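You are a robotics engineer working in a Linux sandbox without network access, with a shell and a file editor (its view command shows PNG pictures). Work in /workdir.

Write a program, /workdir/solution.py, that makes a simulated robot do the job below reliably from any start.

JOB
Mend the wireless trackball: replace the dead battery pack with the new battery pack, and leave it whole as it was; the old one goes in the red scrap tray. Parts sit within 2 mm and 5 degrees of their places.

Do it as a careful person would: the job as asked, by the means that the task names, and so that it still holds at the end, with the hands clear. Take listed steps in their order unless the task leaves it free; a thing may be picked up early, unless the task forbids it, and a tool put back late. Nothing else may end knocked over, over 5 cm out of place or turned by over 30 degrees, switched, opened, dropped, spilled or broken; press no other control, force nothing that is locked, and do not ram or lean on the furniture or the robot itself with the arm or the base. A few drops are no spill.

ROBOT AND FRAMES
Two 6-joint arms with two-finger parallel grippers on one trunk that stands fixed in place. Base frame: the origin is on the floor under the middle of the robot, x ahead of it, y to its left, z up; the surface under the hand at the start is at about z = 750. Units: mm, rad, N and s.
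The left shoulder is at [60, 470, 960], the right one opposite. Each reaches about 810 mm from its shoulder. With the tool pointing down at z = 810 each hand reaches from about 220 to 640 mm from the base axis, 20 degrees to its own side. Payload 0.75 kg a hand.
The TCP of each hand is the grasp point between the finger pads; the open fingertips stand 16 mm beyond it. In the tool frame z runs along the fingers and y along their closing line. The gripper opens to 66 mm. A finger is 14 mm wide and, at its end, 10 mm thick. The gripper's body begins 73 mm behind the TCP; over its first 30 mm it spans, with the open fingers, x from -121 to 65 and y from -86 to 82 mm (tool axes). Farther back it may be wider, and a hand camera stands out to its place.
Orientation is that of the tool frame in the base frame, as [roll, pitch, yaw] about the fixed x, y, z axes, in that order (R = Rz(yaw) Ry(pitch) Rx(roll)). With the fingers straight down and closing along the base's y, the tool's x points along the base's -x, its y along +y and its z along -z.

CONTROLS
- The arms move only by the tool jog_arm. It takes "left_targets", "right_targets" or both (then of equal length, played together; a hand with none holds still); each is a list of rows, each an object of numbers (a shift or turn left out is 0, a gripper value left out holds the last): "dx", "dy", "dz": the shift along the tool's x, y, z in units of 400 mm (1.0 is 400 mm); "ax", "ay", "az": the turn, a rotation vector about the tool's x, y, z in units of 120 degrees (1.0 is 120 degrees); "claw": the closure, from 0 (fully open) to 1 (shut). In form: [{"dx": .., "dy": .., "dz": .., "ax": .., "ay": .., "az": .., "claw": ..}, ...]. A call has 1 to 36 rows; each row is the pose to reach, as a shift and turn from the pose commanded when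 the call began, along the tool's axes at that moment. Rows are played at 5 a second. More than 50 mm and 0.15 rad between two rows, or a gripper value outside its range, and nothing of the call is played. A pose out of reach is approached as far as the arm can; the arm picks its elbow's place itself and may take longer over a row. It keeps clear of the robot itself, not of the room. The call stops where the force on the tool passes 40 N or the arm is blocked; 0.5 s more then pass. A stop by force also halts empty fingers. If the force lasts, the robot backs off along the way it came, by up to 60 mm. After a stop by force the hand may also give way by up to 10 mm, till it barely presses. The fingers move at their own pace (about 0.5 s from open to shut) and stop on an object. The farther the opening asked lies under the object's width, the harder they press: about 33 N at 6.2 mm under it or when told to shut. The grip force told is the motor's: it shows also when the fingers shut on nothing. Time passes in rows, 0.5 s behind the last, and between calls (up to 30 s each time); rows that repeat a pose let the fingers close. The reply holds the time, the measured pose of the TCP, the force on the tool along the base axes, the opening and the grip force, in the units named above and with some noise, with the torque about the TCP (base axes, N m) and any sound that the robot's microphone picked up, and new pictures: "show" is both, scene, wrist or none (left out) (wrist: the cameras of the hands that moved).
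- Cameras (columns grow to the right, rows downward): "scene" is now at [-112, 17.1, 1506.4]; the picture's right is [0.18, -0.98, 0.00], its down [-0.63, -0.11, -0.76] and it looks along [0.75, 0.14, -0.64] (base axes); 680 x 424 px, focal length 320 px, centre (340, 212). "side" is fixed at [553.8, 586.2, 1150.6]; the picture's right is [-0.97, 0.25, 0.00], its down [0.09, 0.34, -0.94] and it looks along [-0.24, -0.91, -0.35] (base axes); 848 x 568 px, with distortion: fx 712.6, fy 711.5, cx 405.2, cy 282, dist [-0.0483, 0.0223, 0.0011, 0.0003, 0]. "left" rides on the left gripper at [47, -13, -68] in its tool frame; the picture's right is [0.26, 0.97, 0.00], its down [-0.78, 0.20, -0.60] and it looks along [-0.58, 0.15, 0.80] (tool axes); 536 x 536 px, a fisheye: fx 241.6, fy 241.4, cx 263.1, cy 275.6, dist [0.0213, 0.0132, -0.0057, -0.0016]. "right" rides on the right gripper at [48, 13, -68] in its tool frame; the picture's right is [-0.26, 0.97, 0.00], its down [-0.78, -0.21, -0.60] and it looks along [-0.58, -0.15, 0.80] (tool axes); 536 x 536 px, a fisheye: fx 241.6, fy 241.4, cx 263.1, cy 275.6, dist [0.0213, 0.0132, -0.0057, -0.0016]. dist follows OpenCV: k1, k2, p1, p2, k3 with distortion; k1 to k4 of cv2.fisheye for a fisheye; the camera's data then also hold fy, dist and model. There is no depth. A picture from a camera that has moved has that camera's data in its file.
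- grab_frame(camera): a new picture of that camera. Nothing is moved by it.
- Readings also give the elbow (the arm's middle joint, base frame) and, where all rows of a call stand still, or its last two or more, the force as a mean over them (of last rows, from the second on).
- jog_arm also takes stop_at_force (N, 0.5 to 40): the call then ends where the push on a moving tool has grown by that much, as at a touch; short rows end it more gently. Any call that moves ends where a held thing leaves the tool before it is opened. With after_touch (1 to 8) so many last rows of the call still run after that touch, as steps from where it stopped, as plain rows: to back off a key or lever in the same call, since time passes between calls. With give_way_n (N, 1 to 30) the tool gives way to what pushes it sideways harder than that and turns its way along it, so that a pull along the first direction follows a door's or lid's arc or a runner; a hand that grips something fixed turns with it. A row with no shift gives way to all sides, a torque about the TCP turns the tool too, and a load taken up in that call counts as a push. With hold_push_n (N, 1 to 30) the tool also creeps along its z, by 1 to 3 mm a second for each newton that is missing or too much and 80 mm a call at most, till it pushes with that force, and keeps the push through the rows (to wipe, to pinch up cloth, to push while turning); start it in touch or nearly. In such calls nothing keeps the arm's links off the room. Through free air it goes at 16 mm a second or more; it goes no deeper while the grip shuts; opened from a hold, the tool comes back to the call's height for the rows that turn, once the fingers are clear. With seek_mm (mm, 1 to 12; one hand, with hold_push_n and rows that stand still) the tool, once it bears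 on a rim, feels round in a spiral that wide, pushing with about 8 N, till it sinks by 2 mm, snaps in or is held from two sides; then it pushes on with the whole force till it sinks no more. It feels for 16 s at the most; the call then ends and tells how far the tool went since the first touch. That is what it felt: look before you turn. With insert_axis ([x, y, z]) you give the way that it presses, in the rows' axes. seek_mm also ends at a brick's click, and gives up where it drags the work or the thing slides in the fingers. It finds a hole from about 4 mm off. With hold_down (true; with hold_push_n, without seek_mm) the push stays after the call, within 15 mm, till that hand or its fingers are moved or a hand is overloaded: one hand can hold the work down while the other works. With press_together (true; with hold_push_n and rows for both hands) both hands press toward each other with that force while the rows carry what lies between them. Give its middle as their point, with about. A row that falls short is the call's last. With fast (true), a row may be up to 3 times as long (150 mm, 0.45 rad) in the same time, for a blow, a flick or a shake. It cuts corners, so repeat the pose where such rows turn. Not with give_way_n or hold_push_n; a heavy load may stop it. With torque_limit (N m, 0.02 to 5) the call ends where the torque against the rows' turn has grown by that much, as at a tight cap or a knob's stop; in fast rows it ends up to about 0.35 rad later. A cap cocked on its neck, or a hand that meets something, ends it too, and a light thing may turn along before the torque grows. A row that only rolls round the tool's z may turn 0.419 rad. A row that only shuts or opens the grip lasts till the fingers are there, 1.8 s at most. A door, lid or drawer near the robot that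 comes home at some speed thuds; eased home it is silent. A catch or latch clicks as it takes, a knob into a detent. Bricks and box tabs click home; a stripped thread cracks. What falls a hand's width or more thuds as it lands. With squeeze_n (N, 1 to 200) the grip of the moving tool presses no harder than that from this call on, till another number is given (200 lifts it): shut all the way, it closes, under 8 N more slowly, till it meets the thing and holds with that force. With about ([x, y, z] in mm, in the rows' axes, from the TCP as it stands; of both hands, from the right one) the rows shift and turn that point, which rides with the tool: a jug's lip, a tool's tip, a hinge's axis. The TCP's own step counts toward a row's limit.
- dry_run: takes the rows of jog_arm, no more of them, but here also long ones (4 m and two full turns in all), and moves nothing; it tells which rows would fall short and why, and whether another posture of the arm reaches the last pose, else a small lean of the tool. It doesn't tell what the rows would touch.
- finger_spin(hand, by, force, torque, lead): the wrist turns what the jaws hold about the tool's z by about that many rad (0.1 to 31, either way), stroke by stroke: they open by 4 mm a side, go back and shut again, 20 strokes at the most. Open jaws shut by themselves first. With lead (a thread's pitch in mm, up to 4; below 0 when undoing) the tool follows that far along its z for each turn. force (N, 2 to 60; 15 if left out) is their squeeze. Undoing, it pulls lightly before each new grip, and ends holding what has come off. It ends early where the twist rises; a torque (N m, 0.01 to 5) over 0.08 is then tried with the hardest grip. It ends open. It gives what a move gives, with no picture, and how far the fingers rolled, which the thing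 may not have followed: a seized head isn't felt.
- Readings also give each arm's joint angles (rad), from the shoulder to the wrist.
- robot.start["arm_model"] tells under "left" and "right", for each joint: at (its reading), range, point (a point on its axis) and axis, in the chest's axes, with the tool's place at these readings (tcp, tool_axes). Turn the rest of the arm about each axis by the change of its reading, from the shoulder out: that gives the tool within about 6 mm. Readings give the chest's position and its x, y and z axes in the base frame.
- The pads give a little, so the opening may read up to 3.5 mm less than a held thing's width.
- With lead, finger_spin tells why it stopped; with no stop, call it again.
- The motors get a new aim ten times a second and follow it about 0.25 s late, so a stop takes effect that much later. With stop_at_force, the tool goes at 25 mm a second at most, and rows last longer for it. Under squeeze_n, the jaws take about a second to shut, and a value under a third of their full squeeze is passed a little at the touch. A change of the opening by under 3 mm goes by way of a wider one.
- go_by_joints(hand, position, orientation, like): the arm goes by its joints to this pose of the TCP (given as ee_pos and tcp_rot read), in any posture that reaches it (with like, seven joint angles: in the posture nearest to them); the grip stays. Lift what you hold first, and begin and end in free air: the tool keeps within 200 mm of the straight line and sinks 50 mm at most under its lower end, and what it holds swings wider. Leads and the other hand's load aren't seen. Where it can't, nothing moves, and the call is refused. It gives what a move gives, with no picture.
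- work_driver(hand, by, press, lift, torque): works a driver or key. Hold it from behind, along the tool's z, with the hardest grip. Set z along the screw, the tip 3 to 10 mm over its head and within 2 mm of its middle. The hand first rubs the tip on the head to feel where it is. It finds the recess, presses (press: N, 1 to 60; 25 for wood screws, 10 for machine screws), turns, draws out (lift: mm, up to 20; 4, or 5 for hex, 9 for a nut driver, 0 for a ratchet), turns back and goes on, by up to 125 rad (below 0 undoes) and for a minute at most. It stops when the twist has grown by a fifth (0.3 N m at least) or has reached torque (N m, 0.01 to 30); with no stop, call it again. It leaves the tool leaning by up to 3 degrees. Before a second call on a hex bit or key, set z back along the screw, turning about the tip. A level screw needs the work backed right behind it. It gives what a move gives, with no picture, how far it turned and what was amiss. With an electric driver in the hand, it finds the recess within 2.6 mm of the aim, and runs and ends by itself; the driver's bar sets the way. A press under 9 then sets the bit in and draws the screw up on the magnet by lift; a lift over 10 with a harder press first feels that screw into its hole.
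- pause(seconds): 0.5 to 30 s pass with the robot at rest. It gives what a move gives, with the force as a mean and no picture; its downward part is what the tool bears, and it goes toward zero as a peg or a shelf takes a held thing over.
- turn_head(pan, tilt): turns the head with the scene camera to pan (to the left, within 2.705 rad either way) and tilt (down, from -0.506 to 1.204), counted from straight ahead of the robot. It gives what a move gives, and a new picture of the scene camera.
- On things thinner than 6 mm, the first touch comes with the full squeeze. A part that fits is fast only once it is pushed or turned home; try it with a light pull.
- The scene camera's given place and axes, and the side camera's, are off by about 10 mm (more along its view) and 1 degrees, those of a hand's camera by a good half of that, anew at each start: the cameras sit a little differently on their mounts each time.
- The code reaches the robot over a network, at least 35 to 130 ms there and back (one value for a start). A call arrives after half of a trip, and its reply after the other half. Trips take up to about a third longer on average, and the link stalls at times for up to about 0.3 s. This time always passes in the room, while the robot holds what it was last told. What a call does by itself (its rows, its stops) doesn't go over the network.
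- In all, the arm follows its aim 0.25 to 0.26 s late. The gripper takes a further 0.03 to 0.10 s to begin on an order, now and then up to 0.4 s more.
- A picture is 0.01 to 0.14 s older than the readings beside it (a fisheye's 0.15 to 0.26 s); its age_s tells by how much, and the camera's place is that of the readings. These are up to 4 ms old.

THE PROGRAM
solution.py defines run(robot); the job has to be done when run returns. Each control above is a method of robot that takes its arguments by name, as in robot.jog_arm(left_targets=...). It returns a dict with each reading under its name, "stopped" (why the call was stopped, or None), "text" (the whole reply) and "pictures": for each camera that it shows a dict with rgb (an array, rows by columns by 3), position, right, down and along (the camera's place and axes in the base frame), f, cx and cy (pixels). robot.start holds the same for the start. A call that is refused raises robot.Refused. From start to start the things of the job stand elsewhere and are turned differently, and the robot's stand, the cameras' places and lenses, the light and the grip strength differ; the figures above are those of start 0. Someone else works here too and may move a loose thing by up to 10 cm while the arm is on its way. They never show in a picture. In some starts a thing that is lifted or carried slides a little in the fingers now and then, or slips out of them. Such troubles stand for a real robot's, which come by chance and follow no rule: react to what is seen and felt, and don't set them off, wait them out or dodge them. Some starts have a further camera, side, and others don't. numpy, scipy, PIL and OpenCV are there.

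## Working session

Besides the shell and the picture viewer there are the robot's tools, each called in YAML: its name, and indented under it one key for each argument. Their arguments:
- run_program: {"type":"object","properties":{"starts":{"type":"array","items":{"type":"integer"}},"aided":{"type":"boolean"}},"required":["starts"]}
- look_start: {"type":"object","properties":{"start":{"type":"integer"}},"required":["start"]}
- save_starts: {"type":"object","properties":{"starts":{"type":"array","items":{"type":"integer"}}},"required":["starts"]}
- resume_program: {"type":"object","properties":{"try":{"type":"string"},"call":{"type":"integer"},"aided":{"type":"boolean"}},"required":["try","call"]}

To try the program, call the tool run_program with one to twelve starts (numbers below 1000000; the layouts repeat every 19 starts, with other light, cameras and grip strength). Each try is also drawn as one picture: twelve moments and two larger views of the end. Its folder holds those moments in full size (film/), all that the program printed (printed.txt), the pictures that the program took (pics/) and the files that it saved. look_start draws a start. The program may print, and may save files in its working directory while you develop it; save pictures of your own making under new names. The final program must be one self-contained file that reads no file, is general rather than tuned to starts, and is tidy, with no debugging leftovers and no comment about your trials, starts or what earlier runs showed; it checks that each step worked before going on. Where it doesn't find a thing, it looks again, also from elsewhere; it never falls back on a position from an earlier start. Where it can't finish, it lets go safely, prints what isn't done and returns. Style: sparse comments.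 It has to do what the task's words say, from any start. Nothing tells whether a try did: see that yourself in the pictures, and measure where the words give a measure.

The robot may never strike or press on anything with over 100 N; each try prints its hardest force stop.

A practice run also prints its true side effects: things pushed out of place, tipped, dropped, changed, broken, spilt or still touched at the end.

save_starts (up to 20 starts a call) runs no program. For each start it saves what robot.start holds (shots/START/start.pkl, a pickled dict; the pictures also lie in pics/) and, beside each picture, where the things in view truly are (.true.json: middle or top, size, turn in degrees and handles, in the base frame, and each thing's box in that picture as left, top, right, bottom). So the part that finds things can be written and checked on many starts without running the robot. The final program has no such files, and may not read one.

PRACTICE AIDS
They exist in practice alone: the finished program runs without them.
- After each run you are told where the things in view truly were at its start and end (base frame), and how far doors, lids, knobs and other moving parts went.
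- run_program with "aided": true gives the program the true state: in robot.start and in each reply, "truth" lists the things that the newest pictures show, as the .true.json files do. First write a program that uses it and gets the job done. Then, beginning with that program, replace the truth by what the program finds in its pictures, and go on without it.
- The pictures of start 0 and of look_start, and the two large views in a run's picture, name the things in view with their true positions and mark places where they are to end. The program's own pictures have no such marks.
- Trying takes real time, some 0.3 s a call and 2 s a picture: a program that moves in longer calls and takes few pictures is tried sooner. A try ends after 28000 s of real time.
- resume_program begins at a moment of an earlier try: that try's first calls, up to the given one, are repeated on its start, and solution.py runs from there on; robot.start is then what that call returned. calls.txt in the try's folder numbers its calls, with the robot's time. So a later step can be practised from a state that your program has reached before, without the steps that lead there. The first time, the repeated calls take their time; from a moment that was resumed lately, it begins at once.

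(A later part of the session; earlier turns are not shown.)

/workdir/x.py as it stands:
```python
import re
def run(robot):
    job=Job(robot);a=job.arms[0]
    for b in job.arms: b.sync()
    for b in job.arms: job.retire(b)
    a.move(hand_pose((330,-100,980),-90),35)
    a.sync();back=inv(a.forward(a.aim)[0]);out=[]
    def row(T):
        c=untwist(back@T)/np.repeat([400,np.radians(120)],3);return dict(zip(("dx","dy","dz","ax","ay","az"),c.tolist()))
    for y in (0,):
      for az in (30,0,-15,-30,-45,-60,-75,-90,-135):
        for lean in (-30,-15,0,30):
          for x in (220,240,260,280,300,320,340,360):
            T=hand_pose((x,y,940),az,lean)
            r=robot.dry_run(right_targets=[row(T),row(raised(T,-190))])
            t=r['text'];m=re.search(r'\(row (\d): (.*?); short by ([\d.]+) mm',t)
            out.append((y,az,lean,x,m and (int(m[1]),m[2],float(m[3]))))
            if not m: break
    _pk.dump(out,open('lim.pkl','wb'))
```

```bash
cd /workdir; cat build.sh; ./build.sh final; wc solution.py; sed -n 1,420p solution.py
```

```text
#!/bin/sh
# build.sh x.py : parts + debug + experiment ; build.sh : parts + debug ; build.sh final : parts only
cd /workdir
if [ "$1" = final ]; then cat src/[a-y]_*.py > solution.py; else cat src/[a-z]_*.py $1 > solution.py; fi
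python3 -m py_compile solution.py
 1514  8996 74857 solution.py
"""Replace the trackball's battery pack: one hand works, the other holds the body down."""
from collections import namedtuple

import cv2
import numpy as np
from numpy.linalg import inv, norm
from scipy import ndimage
from scipy.interpolate import CubicSpline, LinearNDInterpolator
from scipy.spatial.transform import Rotation
from scipy.stats import siegelslopes

DESK_Z = 750.0
UP = np.array([0.0, 0.0, 1.0])


class Trouble(Exception):
    """A step did not work out."""


# ---------------------------------------------------------------- frames

def rot(w):
    return cv2.Rodrigues(np.array(w, float))[0]


def rotvec(T):
    return Rotation.from_matrix(T[:3, :3]).as_rotvec()


def frame(p=(0, 0, 0), R=np.eye(3)):
    T = np.eye(4)
    T[:3, :3], T[:3, 3] = R, p
    return T


def twist(x):
    return frame(x[:3], rot(x[3:]))


def untwist(T):
    return np.r_[T[:3, 3], rotvec(T)]


def apply(T, points):
    return np.asarray(points, float) @ T[:3, :3].T + T[:3, 3]


def unit(v):
    return v / np.maximum(norm(v, axis=-1, keepdims=True), 1e-12)


def between(a, b):
    """The shortest turn that takes direction a to direction b."""
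    return rot(unit(np.cross(a, b)) * np.arctan2(norm(np.cross(a, b)), a @ b))


def planar(x, y, yaw, z=DESK_Z):
    return frame((x, y, z), rot(UP * yaw))


def heading(T):
    return np.arctan2(T[1, 0] - T[0, 1], T[0, 0] + T[1, 1])


def is_near(A, B, distance, angle):
    return norm((A - B)[:3, 3]) < distance and norm(rotvec(A @ inv(B))) < angle


def raised(T, dz):
    return frame(UP * dz) @ T


def wrap(angle):
    return (angle + np.pi) % (2 * np.pi) - np.pi


def hand_pose(p, azimuth, lean=0):
    """Fingers down, the camera side toward the azimuth and the wrist leaning that way (degrees)."""
    R = rot(UP * np.radians(azimuth)) @ np.diag([1.0, -1, -1]) @ rot((0, -np.radians(lean), 0))
    return frame(p, R)


# ---------------------------------------------------------------- pictures

DESK, ORANGE, GREY, BLACK, BLUE, GREEN, MINT, SLATE, IVORY, RED, HIDDEN = range(11)
# Lightness, red over blue, and greenness as log ratios to the desk, and their spreads.
TINT = np.array([[0, 0, 0], [-.35, .9, .02], [.2, -.1, .01], [-.95, -.1, -.01], [-.7, -.82, -.155],
                 [-.75, -.1, .42], [0, -.145, .105], [-.45, -.1, 0], [.12, -.07, .03], [-.75, .85, -.39], [0, 0, 0]])
SPREAD = np.array([[.3, .06, .015], [.22, .16, .035], [.25, .06, .015], [.25, .1, .02], [.25, .2, .035],
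                   [.3, .07, .1], [.2, .06, .025], [.35, .08, .02], [.25, .06, .025], [.3, .2, .08], [1, 1, 1]])
TO_TINT = np.array([[1 / 3, 1, -.5], [1 / 3, 0, 1], [1 / 3, -1, -.5]], np.float32)


def tint(rgb):
    return np.log(rgb + 6) @ TO_TINT


class Picture:
    def __init__(self, data):
        self.rgb = data["rgb"].astype(np.float32)
        self.f = np.array([data["f"], data.get("fy", data["f"])])
        self.centre = np.array([data["cx"], data["cy"]]) - .5
        self.fisheye = data["dist"] if data.get("model") == "fisheye" else None
        axes = np.array([data["right"], data["down"], data["along"]]).T
        self.place = frame(data["position"], Rotation.from_matrix(axes).as_matrix())
        self.scene = []

    def bend(self, angle):
        return angle * np.polyval([*self.fisheye[::-1], 1], angle ** 2)

    def project(self, points):
        side, depth = points[..., :2], points[..., 2:]
        if self.fisheye is None:
            return side / np.maximum(depth, 1e-3) * self.f + self.centre
        return unit(side) * self.bend(np.arctan2(norm(side, axis=-1, keepdims=True), depth)) * self.f + self.centre

    def rays(self, pixels):
        side = (pixels - self.centre) / self.f
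        radius = norm(side, axis=-1, keepdims=True)
        angle = np.arctan(radius)
        if self.fisheye is not None:
            for _ in range(6):
                angle = np.minimum(angle + radius - self.bend(angle), 1.4)
        return np.concatenate([unit(side) * np.sin(angle), np.cos(angle)], -1)

    def on_level(self, pixels, z):
        rays = self.rays(pixels) @ self.place[:3, :3].T
        return self.place[:3, 3] + rays * (z - self.place[2, 3]) / np.minimum(rays[..., 2:], -1e-3)

    def pixels(self, points):
        return self.project(apply(inv(self.place), points))

    def sample(self, pixels, image=None):
        image = self.rgb if image is None else image
        grid = pixels.astype(np.float32).reshape(len(pixels), -1, 2)
        chunks = np.array_split(grid, len(grid) // 30000 + 1)
        parts = [cv2.remap(image, chunk, None, cv2.INTER_LINEAR) for chunk in chunks]
        return np.concatenate(parts).reshape(*pixels.shape[:-1], -1)

    def inside(self, pixels):
        size = np.array(self.rgb.shape[1::-1])
        ok = ((pixels > 2) & (pixels < size - 3)).all(-1)
        return ok if self.fisheye is None else ok & (norm(pixels - self.centre, axis=-1) < .49 * size[0])


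class Mesh:
    """A coloured surface, made from grids of points."""

    def __init__(self, *grids):
        points, faces, colours, count = [], [], [], 0
        for grid, colour in grids:
            index = count + np.arange(grid.size // 3).reshape(grid.shape[:2])
            count += index.size
            a, b, c, d = index[:-1, :-1], index[:-1, 1:], index[1:, 1:], index[1:, :-1]
            points.append(grid.reshape(-1, 3))
            faces += [np.stack(corners, -1).reshape(-1, 3) for corners in ((a, b, c), (a, c, d))]
            colours += [np.broadcast_to(colour, a.shape).ravel()] * 2
        self.points = np.vstack(points)
        _, first, same = np.unique(self.points.round(3) + 0.0, axis=0, return_index=True, return_inverse=True)
        faces = first[same.ravel()][np.vstack(faces)]
        proper = (faces != np.roll(faces, 1, 1)).all(1)
        self.faces, self.colours = faces[proper], np.concatenate(colours)[proper]
        edges = np.sort(np.stack([self.faces, np.roll(self.faces, -1, 1)], -1).reshape(-1, 2), 1)
        self.edges, one, which = np.unique(edges, axis=0, return_index=True, return_inverse=True)
        other = one.copy()
        other[which.ravel()] = np.arange(len(edges))
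        self.sides = np.stack([one, other], 1) // 3


def cast(scene, rays):
    """Colour and distance of what each ray meets first; scene holds (mesh, pose in the camera's frame)."""
    distance, colour = np.full(len(rays), 1e4), np.full(len(rays), DESK)
    for mesh, T in scene:
        a, b, c = apply(T, mesh.points)[mesh.faces].transpose(1, 0, 2)
        normal = np.cross(b - a, c - a)
        offset = (normal * a).sum(1)
        front = np.flatnonzero(offset < 0)
        hit = np.ones((len(rays), len(front)), bool)
        for p, q in ((a, b), (b, c), (c, a)):
            hit &= rays.astype(np.float32) @ unit(np.cross(p[front], q[front])).T.astype(np.float32) <= 1e-7
        ray, face = np.nonzero(hit)
        face = front[face]
        far = offset[face] / np.minimum((rays[ray] * normal[face]).sum(1), -1e-9)
        np.minimum.at(distance, ray, far)
        first = far <= distance[ray]
        colour[ray[first]] = mesh.colours[face[first]]
    return colour, distance


def outline(pic, mesh, T, others=(), gap=2.5):
    """The mesh's visible colour borders: model points, normals in the picture, the colours on both sides."""
    points = apply(T, mesh.points)
    a, b, c = points[mesh.faces].transpose(1, 0, 2)
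    front = ((np.cross(b - a, c - a) * a).sum(1) < 0)[mesh.sides]
    colours = mesh.colours[mesh.sides]
    border = (front[:, 0] != front[:, 1]) | (colours[:, 0] != colours[:, 1]) | (mesh.sides[:, 0] == mesh.sides[:, 1])
    a, b = points[mesh.edges[front.any(1) & border].T]
    run = np.r_[0, np.cumsum(np.minimum(norm(pic.project(b) - pic.project(a), axis=1), 150) + 1e-6)]
    at = np.interp(np.arange(0, run[-1], gap), run, np.arange(len(run)))
    a, b = a[at.astype(int)], b[at.astype(int)]
    points = a + (b - a) * (at % 1)[:, None]
    pixels = pic.project(points)
    normals = unit(pic.project(points + 1e-3 * (b - a)) - pixels)[:, ::-1] * [1, -1]
    probes = np.vstack([pixels + k * normals for k in (-2, -.15, .15, 2)])
    colour, distance = (v.reshape(4, -1) for v in cast([(mesh, T), *others], pic.rays(probes)))
    ok = (colour[1] != colour[2]) & (colour[0] == colour[1]) & (colour[2] == colour[3]) & (colour != HIDDEN).all(0)
    ok &= (distance[1:3].min(0) > norm(points, axis=1) - 5) & pic.inside(pixels)
    return apply(inv(T), points[ok]), normals[ok], colour[1:3, ok]


def match(pic, pixels, normals, colours, reach):
    """How far along each normal the expected colour step lies, and how well it shows."""
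    along = np.arange(-reach - 3, reach + 3.1, .5)
    line = pixels[:, None] + along[:, None] * normals[:, None]
    aside = normals[:, None, ::-1] * [.8, -.8]
    rgb = (pic.sample(line) + pic.sample(line + aside) + pic.sample(line - aside)) / 3
    tints = ndimage.uniform_filter1d(tint(rgb), 3, 1)
    step, sharp = tints[:, 10:-2] - tints[:, 2:-10], tints[:, 8:-4] - tints[:, 4:-8]
    want, spread = (TINT[colours[1]] - TINT[colours[0]])[:, None], np.hypot(*SPREAD[colours])[:, None]
    like = np.exp(-(((step - want) / spread) ** 2).sum(2) / 12)
    share = (step * want / spread ** 2).sum(2) / ((want / spread) ** 2).sum(2)
    size = norm(sharp / [.4, .3, .12], axis=2)
    score = like * np.clip(2 * share, 0, 1) * size / (size + .5) * pic.inside(line[:, :-12]) * pic.inside(line[:, 12:])
    best = (score * (1 - .3 * abs(along[6:-6]) / reach)).argmax(1)
    rows = np.arange(len(pixels))
    window = rgb[rows[:, None], best[:, None] + np.arange(13)]
    low = window[:, :3].mean(1, keepdims=True)
    rise = window[:, -3:].mean(1, keepdims=True) - low
    mix = ((window - low) * rise).sum(2) / ((rise ** 2).sum(2) + 1)
    fine = (.5 - np.clip(mix[:, 2:-2], 0, 1)).sum(1) / 2
    return along[6:-6][best] + fine, np.clip((score[rows, best] - .1) / .5, 0, 1)


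def fit(pic, mesh, prior, spread, others=(), reaches=(10, 6, 4, 3, 3), start=None):
    """The mesh's pose in the camera's frame, its covariance, and the share of the outline that was found."""
    T, stiff = prior if start is None else start, inv(spread)
    for reach in reaches:
        points, normals, colours = outline(pic, mesh, T, others)
        if len(points) < 12:
            return T, spread, 0.0
        pixels = pic.project(apply(T, points))
        shift, trust = match(pic, pixels, normals, colours, reach)
        goal = (pixels * normals).sum(1) + shift
        for scale in reach * np.array([.5, .35, .25, .2]):
            seen = apply(T, points)
            now = (pic.project(seen) * normals).sum(1)
            slope = np.stack([(pic.project(seen + .01 * axis) * normals).sum(1) - now for axis in T[:3, :3].T], 1) * 100
            slope = np.hstack([slope, np.cross(points, slope)])
            weight = trust / (1 + ((goal - now) / scale) ** 2) ** 2 / (1 + scale ** 2)
            posterior = inv(slope.T @ (slope * weight[:, None]) + stiff)
            T = T @ twist(posterior @ (slope.T @ (weight * (goal - now)) - stiff @ untwist(inv(prior) @ T)))
    clear = np.minimum(norm((TINT[colours[1]] - TINT[colours[0]]) / np.hypot(*SPREAD[colours]), axis=1) / 2, 1)
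    found = (abs(goal - now) < .9 + 100 / norm(seen, axis=1)) & (trust > .15)
    return T, posterior, clear[found].sum() / (clear.sum() + 5)


def disc(radius, step):
    grid = np.mgrid[-(radius // step):radius // step + 1, -(radius // step):radius // step + 1, :1].reshape(3, -1).T
    return grid[norm(grid, axis=1) * step <= radius] * step


def against_desk(pic, centre):
    """The picture's tints relative to the desk's, known things painted out; a fourth layer tells where they count."""
    tints = tint(cv2.GaussianBlur(pic.rgb, (0, 0), .7))
    coarse = np.mgrid[2:tints.shape[0]:4, 2:tints.shape[1]:4][::-1].transpose(1, 2, 0).astype(float)
    known = cast(pic.scene, pic.rays(coarse.reshape(-1, 2)))[0].reshape(coarse.shape[:2])
    clear = (known != HIDDEN) & pic.inside(coarse)
    off = norm(pic.on_level(coarse, DESK_Z)[..., :2] - centre[:2], axis=2)[clear]
    near = tints[2::4, 2::4][clear][off < max(200, np.percentile(off, 3))]
    tints -= np.median(near[near[:, 0] >= np.percentile(near[:, 0], 35)], 0)
    for colour in set(known.ravel()) - {DESK, HIDDEN}:
        miss = np.clip(tints - TINT[colour], [-.3, -9, -9], 9) / SPREAD[colour]
        tints[ndimage.binary_dilation(known == colour).repeat(4, 0).repeat(4, 1) & (norm(miss, axis=2) < 3)] = 0
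    return np.dstack([tints, ndimage.binary_erosion(clear).repeat(4, 0).repeat(4, 1)]).astype(np.float32)


def weighted(tints):
    return tints / [.7, .3, .12]


def greyness(tints):
    """For grey things, which differ little from the desk in shade: 1 where the hue is a little colder than its."""
    light, warmth, green = np.split(tints, 3, -1)
    colder = green / .06 - (warmth + .13 * light) / .07
    return np.clip(colder - .4, 0, 1) * (abs(green) < .07) * (warmth > -.35) * [0, 1, 0]


def search(pic, mesh, rest, centre, radius, count=3):
    """The places on the desk near the centre that look most like the thing lying as in rest: (score, pose)."""
    features = greyness if SLATE in mesh.colours else weighted
    tints = against_desk(pic, centre)
    tints[..., :3] = features(tints[..., :3])
    view, size = inv(pic.place), np.ptp(apply(rest, mesh.points), axis=0)

    def scores(pose, shifts):
        T = view @ pose
        hull = cv2.convexHull(pic.project(apply(T, mesh.points)).astype(np.float32))[:, 0]
        hull = hull.mean(0) + (hull - hull.mean(0)) * 1.35
        pixels = hull.min(0) + np.ptp(hull, axis=0) * (np.arange(220)[:, None] * [.7548777, .5698403] % 1)
        pixels = pixels[[cv2.pointPolygonTest(hull, tuple(p), False) > 0 for p in pixels]]
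        rays = pic.rays(pixels)
        colours, far = cast([(mesh, T)], rays)
        points = np.where(colours[:, None] == DESK, apply(view, pic.on_level(pixels, DESK_Z)), rays * far[:, None])
        pixels = pic.project(points.astype(np.float32) + (shifts @ view[:3, :3].T).astype(np.float32)[:, None])
        seen = pic.sample(pixels, tints)
        want = features(TINT[colours]).astype(np.float32)
        valid, miss = seen[..., 3], seen[..., :3] - want
        miss[..., 0] -= .8 * ((miss[..., 0] * valid).sum(1) / (valid.sum(1) + 1))[:, None]
        plain = ((want - [.8 * want[:, 0].mean(), 0, 0]) ** 2).sum(1)
        return (valid * np.maximum(plain - (miss ** 2).sum(2), -5)).sum(1) / (plain.sum() + 1e-6)

    step, found = max(size[:2].min() / 5, radius / 70), []
    shifts, turns = disc(radius, step), np.arange(20) * np.pi / 10
    tinted = cv2.dilate(norm(tints[..., :3] * [.3, 1, 1], axis=2) * tints[..., 3], np.ones((5, 5)))
    spots = pic.pixels(np.r_[centre[:2], DESK_Z + size[2] / 2] + shifts)
    shifts = np.vstack([shifts[pic.sample(spots, tinted)[:, 0] > .4], [0, 0, 0]])
    table = np.array([scores(planar(*centre[:2], turn) @ rest, shifts) for turn in turns])
    for _ in range(count):
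        i, j = np.unravel_index(table.argmax(), table.shape)
        table[:, norm(shifts - shifts[j], axis=1) < 4 * step] = -np.inf
        place, fine = centre[:2] + shifts[j, :2], disc(1.5 * step, step / 3)
        tries = turns[i] + np.add.outer(np.arange(4) * np.pi / 2, np.arange(-2, 3) * .11).ravel()
        close = np.array([scores(planar(*place, turn) @ rest, fine) for turn in tries])
        i, j = np.unravel_index(close.argmax(), close.shape)
        found.append((close[i, j], planar(*place + fine[j, :2], tries[i]) @ rest))
    return sorted(found, key=lambda entry: -entry[0])


def doubt(*sigmas):
    return np.diag(np.array(sigmas, float) ** 2)


# ---------------------------------------------------------------- shapes (mm; y points toward the ball)

DECK = 10.2


def footprint(angle, share=1.0):
    c, s = np.cos(angle), np.sin(angle)
    power = np.where(s > 0, 4.15, 3.016)
    k = share / (abs(c) ** power + abs(s) ** power) ** (1 / power)
    return k * c * 27.82 * np.polyval([-.062, .136, .134, -.111, 1], k * s), k * s * 61


def dome(first, last):
    angle, rise = np.linspace(first, last, 25)[None], np.linspace(0, np.pi / 2, 10)[:, None]
    s = np.sin(angle)
    p, q = 3.33 - np.where(s > 0, .382, .635) * s * s, 3.469 + np.where(s > 0, .193, .446) * s * s
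    k = 1.0
    for _ in range(12):
        k = k / ((k * abs(np.cos(rise))) ** p + (k * np.sin(rise)) ** q) ** (2 / (p + q))
    x, y = footprint(angle, k * np.cos(rise))
    height = CubicSpline(np.linspace(-61, 61, 7), [11.8, 24.94, 28.45, 29.23, 24.42, 17.25, 11.7])(y)
    grid = np.stack([x, y, DECK + .01 + height * k * np.sin(rise)], -1)
    return grid, np.vstack([grid[:, 0], grid[-2::-1, -1]])


def oblong(a, b, z, radius=0.0):
    angle = np.radians(np.repeat([0, 90, 180, 270], 3) + np.tile([0, 45, 90], 4))
    corner = np.repeat([[1, 1], [-1, 1], [-1, -1], [1, -1]], 3, 0) * [a - radius, b - radius]
    ring = np.c_[corner + radius * np.c_[np.cos(angle), np.sin(angle)], np.full(12, z)]
    return np.vstack([ring, ring[:1]])


def middle(ring):
    return ring * 0 + ring[:-1].mean(0)


def body_grids():
    x, y = footprint(np.linspace(0, 2 * np.pi, 49))
    out = unit(np.c_[np.gradient(y), -np.gradient(x)])
    out[[0, -1]] = 1, 0
    slab = [np.c_[np.c_[x, y] + out * grow, 0 * x + z] for grow, z in ((-.5, 0), (.1, 1.4), (.1, 9.15), (-.4, DECK))]
    shell, wall = (part + [0, .5, 0] * (1 - part[..., 1:2] / 61) for part in dome(0, np.pi))
    top = LinearNDInterpolator(shell[..., :2].reshape(-1, 2), shell[..., 2].ravel())
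    around = np.linspace(0, 2 * np.pi, 29)

    def ball(e):
        outward = np.stack([np.cos(e) * np.cos(around), np.cos(e) * np.sin(around), np.sin(e)], -1)
        return [0, 27.44, 26.75] + 17.21 * outward

    low = 0 * around + .4
    for _ in range(8):
        low = (low + np.arcsin((top(ball(low)[:, :2]) - 26.6) / 17.21)) / 2
    bay = np.array([oblong(16.5, 21.5, 10, 2), oblong(16.5, 21.5, 13, 2), oblong(12.3, 17.3, 10.3, 1)]) - [0, 24, 0]
    return [(np.array([*slab, middle(slab[-1])]), BLACK), (bay, BLACK), (shell, GREY),
            (np.array([wall, wall * [0, 1, 0] + UP * DECK]), GREY),
            (ball(low + (np.pi / 2 - low) * np.linspace(0, 1, 8)[:, None]), BLUE)]


def cover_grids():
    shell, wall = dome(np.pi, 2 * np.pi)
    notch, mouth = (np.clip(part, [-19, -48, 0], [19, 0, 23]) for part in (wall, shell[0]))
    back = notch - [0, 48, 0]
    grids = shell, np.array([wall, notch, back, back * [0, 1, 0] + UP * DECK]), np.array([mouth, shell[0]])
    return [(grid - COVER_SEAT[:3, 3], ORANGE) for grid in grids]


def pack_grids(colour, paper):
    rings = [oblong(12 - inset, 17 - inset, z, 1.6 - inset)
             for inset, z in ((1.58, -7), (.47, -6.53), (0, -5.42), (0, 5.42), (.47, 6.53), (1.58, 7))]
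    label = oblong(10.7, 15.35, 7.05)
    arrow = np.array([[6.1, 5.8, 7.1], [0, 13.7, 7.1], [-6.1, 5.8, 7.1], [6.1, 5.8, 7.1]])
    return [(np.array([middle(rings[0]), *rings, middle(rings[-1])]), colour),
            (np.array([label, middle(label)]), paper), (np.array([arrow, middle(arrow)]), BLACK)]


def tray_grids():
    rings = [oblong(42.5, 50, 0, 8), oblong(42.5, 50, 19, 8), oblong(39.5, 47, 19, 5), oblong(39.5, 47, 4, 5)]
    return [(np.array([*rings, middle(rings[-1])]), RED)]


def finger_mesh(opening, colour):
    def ring(z, front, back, inner, outer):
        corners = np.array([[front, inner], [front - .04 * (outer - inner), outer], [back, outer], [back, inner]])
        return np.c_[corners + [0, opening / 2], np.full(4, z)][[0, 1, 2, 3, 0]]

    rings = [ring(-95, 27, -27, 8, 42), ring(-44, 25, -25, 6, 36), ring(-25, 16.7, -16.9, 3.9, 19.2),
             ring(16, 7.56, -2.38, 0, 2.07)]
    grid = np.array([*rings, middle(rings[-1])])
```

```bash
cd /workdir; sed -n 420,950p solution.py
```

```text
    grid = np.array([*rings, middle(rings[-1])])
    colours = np.array([[HIDDEN], [HIDDEN], [colour], [colour]])
    return Mesh(*[((grid * [1, s, 1])[:, ::s], colours) for s in (1, -1)])


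def placed(grids, T):
    return [(apply(T, grid), colour) for grid, colour in grids]


COVER_SEAT = frame((0, -28, DECK + 12))
PACK_SEAT = frame((0, -24, 15.5))

# ---------------------------------------------------------------- arms

JOINTS = [0, 1, 3, 4, 5, 6]
SHOULDER = np.array([0, 1, 0, 0, 0, 0])
WIDEST = 66.0
TIP = frame((2.6, 0, 16))
GRIPPER = np.array([(x, y, -90) for x in (-20, 20) for y in (-80, -40, 40, 80)]
                   + [(60, 0, -88), (-90, 0, -125), (-125, 0, -125), (0, 0, -170), (0, 0, -210)])
PLATFORM = 185, 860
LEVEL = [2, 3, 4]
Sighting = namedtuple("Sighting", "share pose perched bias unsure")


class Arm:
    """One arm with its camera. Poses are the joint readings plus offsets learnt from things standing on the desk."""

    def __init__(self, robot, side):
        self.robot, self.side, self.other = robot, side, None
        start, model = robot.start, robot.start["arm_model"][side]
        chest = frame(start["chest position"], np.array(start["chest axes"]).T)
        self.zero, self.limits = np.array(model["at"])[JOINTS], np.array(model["range"])[JOINTS]
        self.pivots = apply(chest, model["point"])[JOINTS]
        self.axes = unit(np.array(model["axis"])[JOINTS] @ chest[:3, :3].T)
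        self.tool = chest @ frame(model["tcp"], Rotation.from_matrix(np.array(model["tool_axes"]).T).as_matrix())
        self.wrist = apply(inv(self.tool), self.pivots[4]) * UP
        self.outward = np.sign(self.pivots[0, 1])
        self.home = hand_pose((260, 400 * self.outward, 1000), 180)
        self.bias, self.unsure = np.zeros(6), doubt(.01, .015, .02, .05, .05, .03)
        self.lag = np.array([[-1.7, -46, -12, -1.3, -4.5, -2], [1.7, -6, 2, 1.3, 2.5, 2]]) / 1000
        self.q = np.array(start[side + "_joint angles"])[JOINTS]
        self.read(start)
        self.aim, self.clicks, self.barred = self.q.copy(), 0, []
        self.held = self.in_hand = self.span = None
        self.mount = self.find_mount(Picture(start["pictures"][side]))

    def find_mount(self, pic):
        """The tool's pose in the camera's frame, from where the fingers show."""
        nominal, mesh = inv(pic.place) @ self.forward(self.q)[0], finger_mesh(WIDEST, BLACK)
        points, normals, colours = outline(pic, mesh, nominal, gap=5)
        outward = 4 * normals * np.where(colours[0] == BLACK, 1, -1)[:, None]
        shifts = np.mgrid[-18:19:2, -18:19:2, -18:19:2].reshape(3, -1).T
        pixels = pic.project(apply(nominal, points + shifts[:, None]))
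        outside, inside = (np.log(pic.sample(pixels + s * outward).max(-1) + 10) for s in (1, -1))
        score = np.clip(outside - inside, -.7, .7).mean(1) - 2e-4 * (shifts ** 2).sum(1)
        start = nominal @ frame(shifts[score.argmax()])
        return fit(pic, mesh, nominal, doubt(8, 8, 8, .006, .006, .006), start=start)[0]

    def forward(self, q):
        """The tool's pose and Jacobian."""
        R, shift, axes, pivots = np.eye(3), np.zeros(3), [], []
        for axis, pivot, angle in zip(self.axes, self.pivots, q - self.zero):
            axes.append(R @ axis)
            pivots.append(R @ pivot + shift)
            R = R @ rot(axis * angle)
            shift = pivots[-1] - R @ pivot
        T = frame(shift, R) @ self.tool
        return T, np.vstack([np.cross(axes, T[:3, 3] - pivots).T, np.transpose(axes)])

    def solve(self, goal, q):
        """The joint readings near q that put the tool at the goal, or None."""
        q = q.copy()
        for _ in range(25):
            T, jacobian = self.forward(q + self.bias)
            step = np.linalg.solve(jacobian, np.r_[goal[:3, 3] - T[:3, 3], rotvec(goal @ inv(T))])
            q += step * min(1, .3 / max(abs(step).max(), 1e-9))
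            if abs(step).max() < 1e-4:
                free = (q > self.limits[:, 0] + .06).all() and (q < self.limits[:, 1] - .06).all()
                return q if free and q[2] > .25 and q[4] > .2 else None
        return None

    def posture(self, T):
        """Roughly: the wrist's distance from the shoulder, the forearm's roll, the wrist's bend and roll."""
        out, y, z = apply(T, self.wrist) - self.pivots[1], T[:3, 1], T[:3, 2]
        side = unit(np.array([-out[1], out[0], 0]))
        pitch = rot(side * np.arccos(min(norm(out) / 606, 1)))
        forearm, under = pitch @ unit(out), pitch @ rot(side * np.pi / 2) @ unit(out)
        bend = np.arccos(forearm @ z)
        hinge = side * (under @ z) - under * (side @ z)
        return norm(out), np.arctan2(side @ z, under @ z), bend, -np.arctan2(hinge @ T[:3, 0], hinge @ y)

    def strain(self, T):
        """0 for an easy pose, over 1 for one too far out, or too near to a joint's limit or the robot's platform."""
        far, twisted, bend, roll = self.posture(T)
        gap = (apply(T, [*GRIPPER, (0, -55, -15), (0, 55, -15)])[:, ::2] - PLATFORM).max(1).min()
        return max((far - 480) / 105, (abs(twisted) - 1.7) / .5, (.65 - bend) / .3, (bend - 1.85) / .2,
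                   (abs(roll) - 2.3) / .5, .9 - gap / 40, 2 * any(is_near(T, other, 40, .3) for other in self.barred))

    def lookout(self, spot, height):
        """A pose within reach from which the camera sees the spot past the fingers and what they hold."""
        out = spot[:2] - self.pivots[1, :2]
        best = norm(out) + height * (.15 if self.held else -.25)
        far = np.clip(best, 300, np.sqrt(560 ** 2 - (DESK_Z + height - self.wrist[2] - self.pivots[1, 2]) ** 2))
        lean = np.clip(np.degrees(np.arctan2(best - far, height)), 0, 35 if self.held else 0)
        place = self.pivots[1, :2] + unit(out) * far
        return hand_pose((*place, DESK_Z + height), np.degrees(np.arctan2(-out[1], -out[0])), lean)

    def eased(self, T):
        """The pose, leaning toward the shoulder as far as the reach calls for."""
        for _ in range(20):
            out = apply(T, self.wrist) - self.pivots[1]
            if norm(out) > 570:
                T = frame(T[:3, 3], rot(unit(np.cross(out, UP)) * .03) @ T[:3, :3])
        return T

    @property
    def pose(self):
        return self.forward(self.q + self.bias)[0]

    @property
    def grasp(self):
        return inv(self.in_hand)

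    @property
    def slipped(self):
        return abs(self.opening - self.span) > 5

    def read(self, reply):
        """Takes in the readings; the joint angles are refined by the finer position reading."""
        q = np.array(reply[self.side + "_joint angles"])[JOINTS]
        T, jacobian = self.forward(q)
        turned = Rotation.from_euler("xyz", reply[self.side + "_tcp_rot"]).as_matrix() @ T[:3, :3].T
        error = np.r_[reply[self.side + "_ee_pos"] - T[:3, 3], rotvec(turned)]
        weighted = jacobian.T * np.repeat([6e-5, 1], 3)
        q += np.linalg.solve(weighted @ jacobian + np.eye(6), weighted @ error)
        self.unsure = self.unsure + doubt(1, 1, 1, 2, 2, 2) * (4e-5 * min(norm(q - self.q), 1) + 2e-7)
        self.q, self.opening = q, reply[self.side + "_opening"]

    def listen(self, reply):
        heard = str(reply.get("heard"))
        self.clicks += heard.count("snap") - heard.count("pop")

    def take(self, reply):
        self.listen(reply)
        self.read(reply)
        self.other.read(reply)

    def lags(self, q):
        """How far each joint's aim is from its reading, going down and going up; the shoulder's grows with its load."""
        return self.lag - np.outer([7.5e-5, 3.5e-5], SHOULDER) * (abs(self.forward(q)[1][2, 1]) - 500)

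    def sync(self):
        """Makes the commanded pose known, by naming it outright."""
        self.aim = self.q + self.lags(self.q).mean(0)
        T = self.forward(self.aim)[0]
        self.take(self.robot.go_by_joints(
            hand=self.side, position=T[:3, 3].tolist(), like=np.insert(self.aim, 2, 0).tolist(),
            orientation=Rotation.from_matrix(T[:3, :3]).as_euler("xyz").tolist()))

    def play(self, aims, opening=None, **options):
        """Sends joint aims as rows, with more rows between them where a step would be too long."""
        steps = [self.aim]
        for aim in aims:
            last = steps[-1]
            change = untwist(inv(self.forward(last)[0]) @ self.forward(aim)[0])
            count = int(max(norm(change[:3]) / 42, norm(change[3:]) / .135)) + 1
            steps += [last + (aim - last) * (i + 1) / count for i in range(count)]
        for first in range(1, len(steps), 36):
            back, rows = inv(self.forward(self.aim)[0]), []
            for aim in steps[first:first + 36]:
                change = untwist(back @ self.forward(aim)[0]) / np.repeat([400, np.radians(120)], 3)
                rows.append(dict(zip(("dx", "dy", "dz", "ax", "ay", "az"), change.tolist())))
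                if opening is not None:
                    rows[-1]["claw"] = float(1 - min(opening / WIDEST, 1))
            reply = self.robot.jog_arm(**{self.side + "_targets": rows}, **options)
            self.aim = aim
            self.take(reply)
            if reply["stopped"]:
                self.sync()
                self.other.sync()
                raise Trouble(f"the {self.side} arm was stopped: {reply['stopped']}")
            if "out of reach" in reply["text"]:
                self.barred.append(self.forward(steps[-1] + self.bias)[0])
                self.sync()
                raise Trouble(f"the {self.side} arm fell short")

    def route(self, goal, step=25):
        """Joint readings along a straight line to the goal, rolling whichever way the wrist allows, or None."""
        ends = self.pose, goal
        leans = [rotvec(between(-UP, T[:3, 2])) for T in ends]
        yaws = [np.arctan2(*(rot(-lean) @ T[:3, 0])[1::-1]) for lean, T in zip(leans, ends)]
        short = wrap(yaws[1] - yaws[0])
        for turn in (short, short - np.copysign(2 * np.pi, short)):
            shift, tip = goal[:3, 3] - ends[0][:3, 3], leans[1] - leans[0]
            count = int(max(norm(shift) / step, np.hypot(turn, norm(tip)) / .125)) + 1
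            path = [self.q]
            for share in np.arange(1, count + 1) / count:
                R = rot(leans[0] + share * tip) @ hand_pose(0, np.degrees(yaws[0] + share * turn))[:3, :3]
                q = self.solve(frame(ends[0][:3, 3] + share * shift, R), path[-1])
                if q is None or abs(q - path[-1]).max() > .45:
                    break
                path.append(q)
            else:
                return path
        return None

    def move(self, goal, step=25, push=None, opening=None):
        """Goes straight to the goal, aiming ahead of each joint by its friction, which free moves measure anew.

        With push (N) the move is one in touch, and the shoulder adds that much downward force at its end.
        """
        path = self.route(goal, step)
        if path is None:
            raise Trouble(f"the {self.side} hand cannot reach {goal[:3, 3].round()}")
        aims, run = [], np.zeros(6)
        trail = np.clip(self.aim - self.q, *self.lags(self.q))
        for before, after in zip(path, path[1:]):
            change, lags = after - before, self.lags(after)
            run = np.where(change * run > 0, run + change, change)
            trail = np.where(abs(run) > 6e-4, np.where(run > 0, lags[1], lags[0]), trail)
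            aims.append(after + trail)
        if push:
            extra = push * abs(self.forward(after)[1][2, 1]) / 2.8e5 + lags[1, 1] - trail[1]
            aims += [aims[-1] + SHOULDER * extra * share for share in (.25, .5, .75, 1)]
        self.play(aims + aims[-1:] * 2, opening)
        if push is None:
            for way, moved in enumerate((run < -.006, run > .006)):
                self.lag[way] += .7 * moved * np.clip(self.aim - self.q - lags[way], -.008, .008)

    def relax(self, rows=2, opening=None, **options):
        """Puts the joints' aims where the arm neither presses nor creeps."""
        self.play([self.q + self.lags(self.q).mean(0)] * rows, opening, **options)

    def grip(self, opening, squeeze=25):
        self.relax(5, opening, squeeze_n=squeeze)

    def look(self):
        reply = self.robot.grab_frame(camera=self.side)
        self.listen(reply)
        pic = Picture(reply["pictures"][self.side])
        pic.place = self.pose @ inv(self.mount)
        pic.scene = [(finger_mesh(self.opening, HIDDEN), self.mount)]
        if self.held:
            pic.scene.append((self.held.blank, self.mount @ self.in_hand))
        return pic

    def gauge(self, pic, mesh, pose, slack, perched=False):
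        """Fits a thing near the pose. If it rests on the desk, its height and level tell of the joint offsets."""
        T, jacobian = self.forward(self.q + self.bias)
        lever = np.cross(jacobian[3:].T, pose[:3, 3] - T[:3, 3]).T
        effect = -np.vstack([jacobian[:3] + lever, jacobian[3:]])[LEVEL]
        spread = doubt(slack, slack, *((slack, slack / 30, slack / 30) if perched else (.3, .008, .008)), slack / 40)
        spread[2:5, 2:5] += effect @ self.unsure @ effect.T
        axes = np.kron(np.eye(2), pose[:3, :3])
        prior = inv(pic.place) @ pose
        seen, posterior, share = fit(pic, mesh, prior, axes.T @ spread @ axes, pic.scene)
        gain = self.unsure @ effect.T @ inv(spread[2:5, 2:5]) * (not perched)
        bias = self.bias + gain @ (axes @ untwist(inv(prior) @ seen))[LEVEL]
        unsure = self.unsure - gain @ (spread - axes @ posterior @ axes.T)[2:5, 2:5] @ gain.T
        found = self.forward(self.q + bias)[0] @ inv(self.mount) @ seen
        if not perched:
            found = frame((*found[:2, 3], pose[2, 3]), rot(UP * heading(found @ inv(pose))) @ pose[:3, :3])
        return Sighting(share, found, perched, bias, unsure)


# ---------------------------------------------------------------- things and free room

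CELLS = np.moveaxis(np.mgrid[120:800:5, -500:500:5, DESK_Z:DESK_Z + 1][..., 0], 0, -1)
LEANS = -30, 50


class Thing:
    """widths: the grip's reading across x and y; tip: where the fingertips go; tumbles: other ways to lie (degrees)."""

    def __init__(self, name, grids, widths=(), tip=(0, 0, 0), seat=None, tumbles=()):
        self.name, self.grids, self.widths, self.tip, self.seat = name, grids, widths, np.array(tip), seat
        self.mesh, self.blank = Mesh(*grids), Mesh(*[(grid, HIDDEN) for grid, _ in grids])
        turns = [frame(R=rot(np.radians(turn))) for turn in [(0, 0, 0), *tumbles]]
        self.rests = [raised(T, -self.lowest(T) - DESK_Z) for T in turns]
        self.pose, self.fallen, self.perched = None, False, False

    def lowest(self, pose):
        return apply(pose, self.mesh.points)[:, 2].min() - DESK_Z

    def settled(self, pose):
        """The pose made level on the desk, or None if it is far from that."""
        rest = max(self.rests, key=lambda rest: rest[2, :3] @ pose[2, :3])
        level = planar(*pose[:2, 3], heading(pose @ inv(rest))) @ rest
        return level if is_near(level, pose, 4, .14) else None

    def width(self, grasp):
        return self.widths[abs(grasp[:len(self.widths), 1]).argmax()]

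    def grasp(self, azimuth, lean):
        """The hand's pose in the upright thing's frame, closing across its width."""
        return hand_pose(self.tip + UP * 3 * abs(np.sin(np.radians(lean))), azimuth, lean) @ inv(TIP)

    def grasps(self, forward=30, azimuths=(90, 270)):
        return [self.grasp(azimuth, lean if azimuth == 90 else -lean)
                for azimuth in azimuths for lean in range(-30, forward + 1, 5)]

    def grasps_as_it_lies(self, pose):
        """Grasps across every pair of sides that stands near upright."""
        tip = apply(pose, self.tip) if len(self.widths) == 1 else pose[:3, 3] - UP * 1.5
        lines = [sign * line for line in pose[:3, :len(self.widths)].T for sign in (1, -1) if abs(line[2]) < .72]
        hands = [(line, hand_pose(0, np.degrees(np.arctan2(line[0], -line[1])), lean))
                 for line in lines for lean in range(-30, 31, 15)]
        return [inv(pose) @ frame(tip, between(hand[:3, 1], line) @ hand[:3, :3]) @ inv(TIP) for line, hand in hands]

    def landing(self, grasp):
        """The most upright rest that a hand with this grasp can set the thing down in, and the pose to let go at."""
        options = []
        for rest in self.rests:
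            up = rest[2, :3] @ grasp[:3, :3]
            lean = np.degrees(np.arctan2(-up[0], -up[2]))
            short = lean - np.clip(lean, *LEANS)
            if abs(up[1]) < .5:
                release = frame(rest[:3, 3], (rest @ grasp)[:3, :3] @ rot((0, np.radians(short), 0)) @ grasp[:3, :3].T)
                options.append((rest[2, 2] - (abs(short) > 18) * abs(short) / 5, rest, release))
        return max(options, key=lambda option: option[0])[1:]


def most_alike(pose, other):
    """Of the poses in which a box fills the same room, the one nearest to the other."""
    flips = [frame(R=np.diag([x, y, x * y])) for x in (1, -1) for y in (1, -1)]
    return min((pose @ flip for flip in flips), key=lambda T: norm(rotvec(T @ inv(other))))


def is_red(tints):
    return (tints[..., 1] > .4) & (tints[..., 2] < -.17)


def arrow_is_ahead(pic, pose):
    """Whether a pack's arrow lies where the pose has it, and not at the other end."""
    patch = disc(2, 1) + [0, 8.4, 7]
    ahead, behind = (np.median(pic.sample(pic.pixels(apply(pose, patch * [1, s, 1])))) for s in (1, -1))
    return ahead < behind


def is_desk(tints):
    """Shade makes the desk darker and warmer; the floor is colder."""
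    light, warmth, green = np.moveaxis(tints[..., :3], -1, 0)
    shade, warmth = np.maximum(-light, 0), warmth + .13 * light
    return (abs(light + .15) < .6) & (warmth > -.05) & (warmth < .1 + .25 * shade) & (abs(green) < .04 + .05 * shade)


class Chart:
    """Where the desk is bare, and where something tall may stand."""

    def __init__(self, pictures, body):
        votes = views = low = 0
        for pic in pictures:
            tints = pic.sample(pic.pixels(CELLS), against_desk(pic, body[:3, 3]))
            seen = (tints[..., 3] > .5) & (norm(CELLS - pic.place[:3, 3], axis=2) < 560)
            seen = ndimage.binary_opening(seen, np.ones((3, 3)))
            patches = ndimage.label(ndimage.binary_opening(is_desk(tints) & seen, np.ones((3, 3))))[0]
            votes = votes + ((patches > 0) & (np.bincount(patches.ravel())[patches] > 400))
            views, low = views + seen, low + (seen & (tints[..., 1] > .4))
        beside = self.beside(body)
        bare = (votes > views * np.where(beside < 50, 0, .4)) | (beside < np.where(views == 0, 40, 8))
        bare = ~ndimage.binary_opening(~bare, np.ones((2, 2)))
        patches = ndimage.label(ndimage.binary_opening(bare, np.ones((4, 4))))[0]
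        bare = patches == patches.flat[beside.argmin()]
        tall = ndimage.binary_opening(np.maximum.accumulate(bare) & ~bare & (low == 0), np.ones((9, 9)))
        bare &= self.behind_edge(bare, views) | (beside < 25)
        self.to_things, self.to_tall = (5 * ndimage.distance_transform_edt(free) for free in (bare, ~tall))

    @staticmethod
    def behind_edge(bare, views):
        """The cells well behind the desk's straight front edge."""
        rows, columns = np.indices(bare.shape)
        first = bare.argmax(0)
        known = (first > 1) & (views[first - 2, columns[0]] > 0)
        if known.sum() < 20:
            return bare
        slope, offset = siegelslopes(first[known], columns[0, known])
        return rows > offset + slope * columns + 2

    @staticmethod
    def beside(body):
        """Each cell's distance from the trackball."""
        local = abs(apply(inv(body), CELLS))
        return np.hypot(np.maximum(local[..., 0] - 10, 0), np.maximum(local[..., 1] - 42, 0)) - 19

    @staticmethod
    def at(grid, points):
        return ndimage.map_coordinates(grid, ((points - CELLS[0, 0])[:, :2] / 5).T, order=1)

    def was_bare(self, point, body):
        return min(self.at(grid, point[None])[0] for grid in (self.to_things, self.to_tall - 30, self.beside(body))) > 1

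    def room(self, thing, pose, body=None):
        """The least gap round the thing and the fingers beside it."""
        fingers = thing.tip + np.outer([-1, 1], [thing.widths[0] / 2 + 10, 0, 0])
        points = apply(pose, np.vstack([thing.mesh.points[::7], fingers]))
        gap = self.at(self.to_things, points).min()
        return gap if body is None else min(gap, self.at(body, points).min())

    def tracks(self, thing, goal):
        """Ways to slide the thing to the goal, the freest first: the least gap and the corner poses of each."""
        here, ways = thing.pose, []
        shift, turn = goal[:2, 3] - here[:2, 3], heading(goal @ inv(here))

        def stage(shifted, turned):
            return planar(*here[:2, 3] + shifted * shift, heading(here) + turned * turn)

        for corner in np.array([(.5, .5), (1, 0), (0, 1), (.6, .1), (.4, .9)]):
            shares = np.vstack([np.linspace(0, corner, 8)[1:], np.linspace(corner, 1, 8)])
            ways.append((min(self.room(thing, stage(*share)) for share in shares), [stage(*corner), goal]))
        return sorted(ways, key=lambda way: -min(way[0], 25))

    def crowding(self, hand):
        points = apply(hand, GRIPPER)
        return np.clip(1 - self.at(self.to_tall, points[points[:, 2] < DESK_Z + 250]) / 50, 0, 1).sum() / 2


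# ---------------------------------------------------------------- the job

HOLD = hand_pose((0, 10, 35.5), 90, 55) @ frame((-7.6, 0, -16))
HIGH, LOW, OVER_BALL, OVER_TRAY = 250, 130, 54, 28
TRAY_FLOOR = 4


class Job:
    def __init__(self, robot):
        self.robot = robot
        self.arms = [Arm(robot, side) for side in ("right", "left")]
        self.arms[0].other, self.arms[1].other = self.arms[::-1]
        self.body = Thing("trackball", body_grids(), [56], (0, 6, 4.5))
        self.cover = Thing("cover", cover_grids(), [56.4], (0, 9, -6), COVER_SEAT, [(-90, 0, 0), (180, 0, 0)])
        tumbles = [(180, 0, 0), (90, 0, 0), (0, 90, 0), (-90, 0, 0), (0, -90, 0)]
        self.dead = Thing("dead pack", pack_grids(SLATE, IVORY), [23.2, 33.2], (0, 0, -.5), PACK_SEAT, tumbles)
        self.new = Thing("new pack", pack_grids(GREEN, MINT), [23.2, 33.2], (0, 0, -2.5), PACK_SEAT, tumbles)
        self.tray = Thing("scrap tray", tray_grids())
        whole = self.body.grids + placed(self.cover.grids, COVER_SEAT)
        self.body.blank = Mesh(*[(grid * [1.15, 1.07, 1.15], HIDDEN) for grid, _ in whole])
        self.worker = self.witness = self.surveyor = self.chart = self.station = self.origin = None
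        self.press, self.losses, self.views = 14, 0, {}
        self.dress(self.dead, self.cover)
        self.all_fast()

    def dress(self, *parts):
        """Notes which parts sit on the trackball; only the uppermost one shows."""
        self.fitted = list(parts)
        self.body.mesh = Mesh(*self.body.grids, *(placed(parts[-1].grids, parts[-1].seat) if parts else ()))

    def all_fast(self):
        self.arms[0].clicks, self.arms[1].clicks = len(self.fitted), 0

    @property
    def fast(self):
        """How many parts are clicked in, going by the snaps and pops heard."""
        return sum(arm.clicks for arm in self.arms)

    def holder_of(self, thing):
        return next((arm for arm in self.arms if arm.held is thing), None)

    def rise(self, arm, height):
        missing = DESK_Z + height - arm.pose[2, 3]
        if missing > 5:
            arm.move(arm.eased(raised(arm.pose, missing)), step=15)

    def retire(self, arm):
        if norm(arm.pose[:3, 3] - arm.home[:3, 3]) > 60:
            self.rise(arm, LOW)
            arm.move(arm.home, step=35, opening=None if arm.held else WIDEST)

    def hover(self, arm, spot, height):
        """Goes to where the spot can be seen, and takes a picture."""
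        self.retire(arm.other)
        self.rise(arm, LOW - 40)
        if self.chart and self.chart.crowding(arm.lookout(spot, height)) > .3:
            height = max(height, LOW + 45)
        arm.move(arm.lookout(spot, height), step=35, opening=None if arm.held else WIDEST)
        return arm.look()

    # ------------------------------------------------------------ finding

    def within_reach(self, pose):
        return min(norm(pose[:2, 3] - arm.pivots[1, :2]) for arm in self.arms) < 700

    def guesses(self, pic, thing, centre, radius):
        """Scores and poses near the centre that look like the thing, the best first."""
        found = [(score, pose) for rest in thing.rests[:4 if thing.fallen else 1]
                 for score, pose in search(pic, thing.mesh, rest, centre, radius) if self.within_reach(pose)]
        if thing is self.dead:
            found = [(score - .2 * (abs(pose[2, 2]) < .5), pose) for score, pose in found
                     if score > .45 and self.chart.was_bare(pose[:3, 3], self.body.pose)]
        found.sort(key=lambda entry: -entry[0])
        return [entry for entry in found if entry[0] > max(.25, found[0][0] - .3)][:6]

    def perches(self, part, guesses, centre):
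        """Poses to fit from for a part that may have fallen on something."""
        for _, pose in guesses[:4]:
            for tilt in np.vstack([np.eye(3)[:2], -np.eye(3)[:2], np.zeros(3)]):
                yield frame(pose[:3, 3] + 8 * UP, rot(.4 * tilt) @ pose[:3, :3])
        if part is self.dead and norm(self.body.pose[:2, 3] - centre[:2]) < 80:
            for yaw in np.radians([0, 30, -30, 60, -60, 90]):
                for shift in disc(12, 12):
                    yield self.body.pose @ planar(*PACK_SEAT[:2, 3] + shift[:2], yaw, 21)

    def mark_surroundings(self, arm, pic, part, centre):
        """Adds to the picture's scene what a fallen part may lie on."""
        for thing in (self.body, self.tray):
            if part.fallen and norm(thing.pose[:2, 3] - centre[:2]) < 200 and self.sight(arm, thing, pic, radius=50):
                pic.scene.append((thing.mesh, inv(pic.place) @ thing.pose))

    def sight(self, arm, thing, pic, centre=None, radius=130):
        """Measures the thing in the picture: where it is expected, or else wherever it is near the centre."""
        def merit(found):
            expected = last is not None and is_near(found.pose, last, *((120, 4) if thing is self.dead else (30, .25)))
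            return found.share + .2 * expected - .1 * found.perched

        last = thing.pose
        tries = [] if last is None else [arm.gauge(pic, thing.mesh, last, 5, thing.perched)]
        if not tries or merit(tries[0]) < .95:
            centre = last[:3, 3] if centre is None else centre
            guesses = self.guesses(pic, thing, centre, radius)
            for _, pose in guesses:
                tries.append(arm.gauge(pic, thing.mesh, pose, 8))
                if thing is self.dead:
                    tries.append(Sighting(.55, pose, False, arm.bias, arm.unsure))
                elif last is not None and not thing.fallen:
                    tries.append(arm.gauge(pic, thing.mesh, frame(pose[:3, 3], last[:3, :3]), 8))
            for perch in self.perches(thing, guesses, centre):
                if thing.fallen and max(found.share for found in tries) < .88:
                    tries.append(arm.gauge(pic, thing.mesh, perch, 8, True))
        if not tries or max(map(merit, tries)) < .66:
            return False
        _, thing.pose, thing.perched, arm.bias, arm.unsure = max(tries, key=merit)
```

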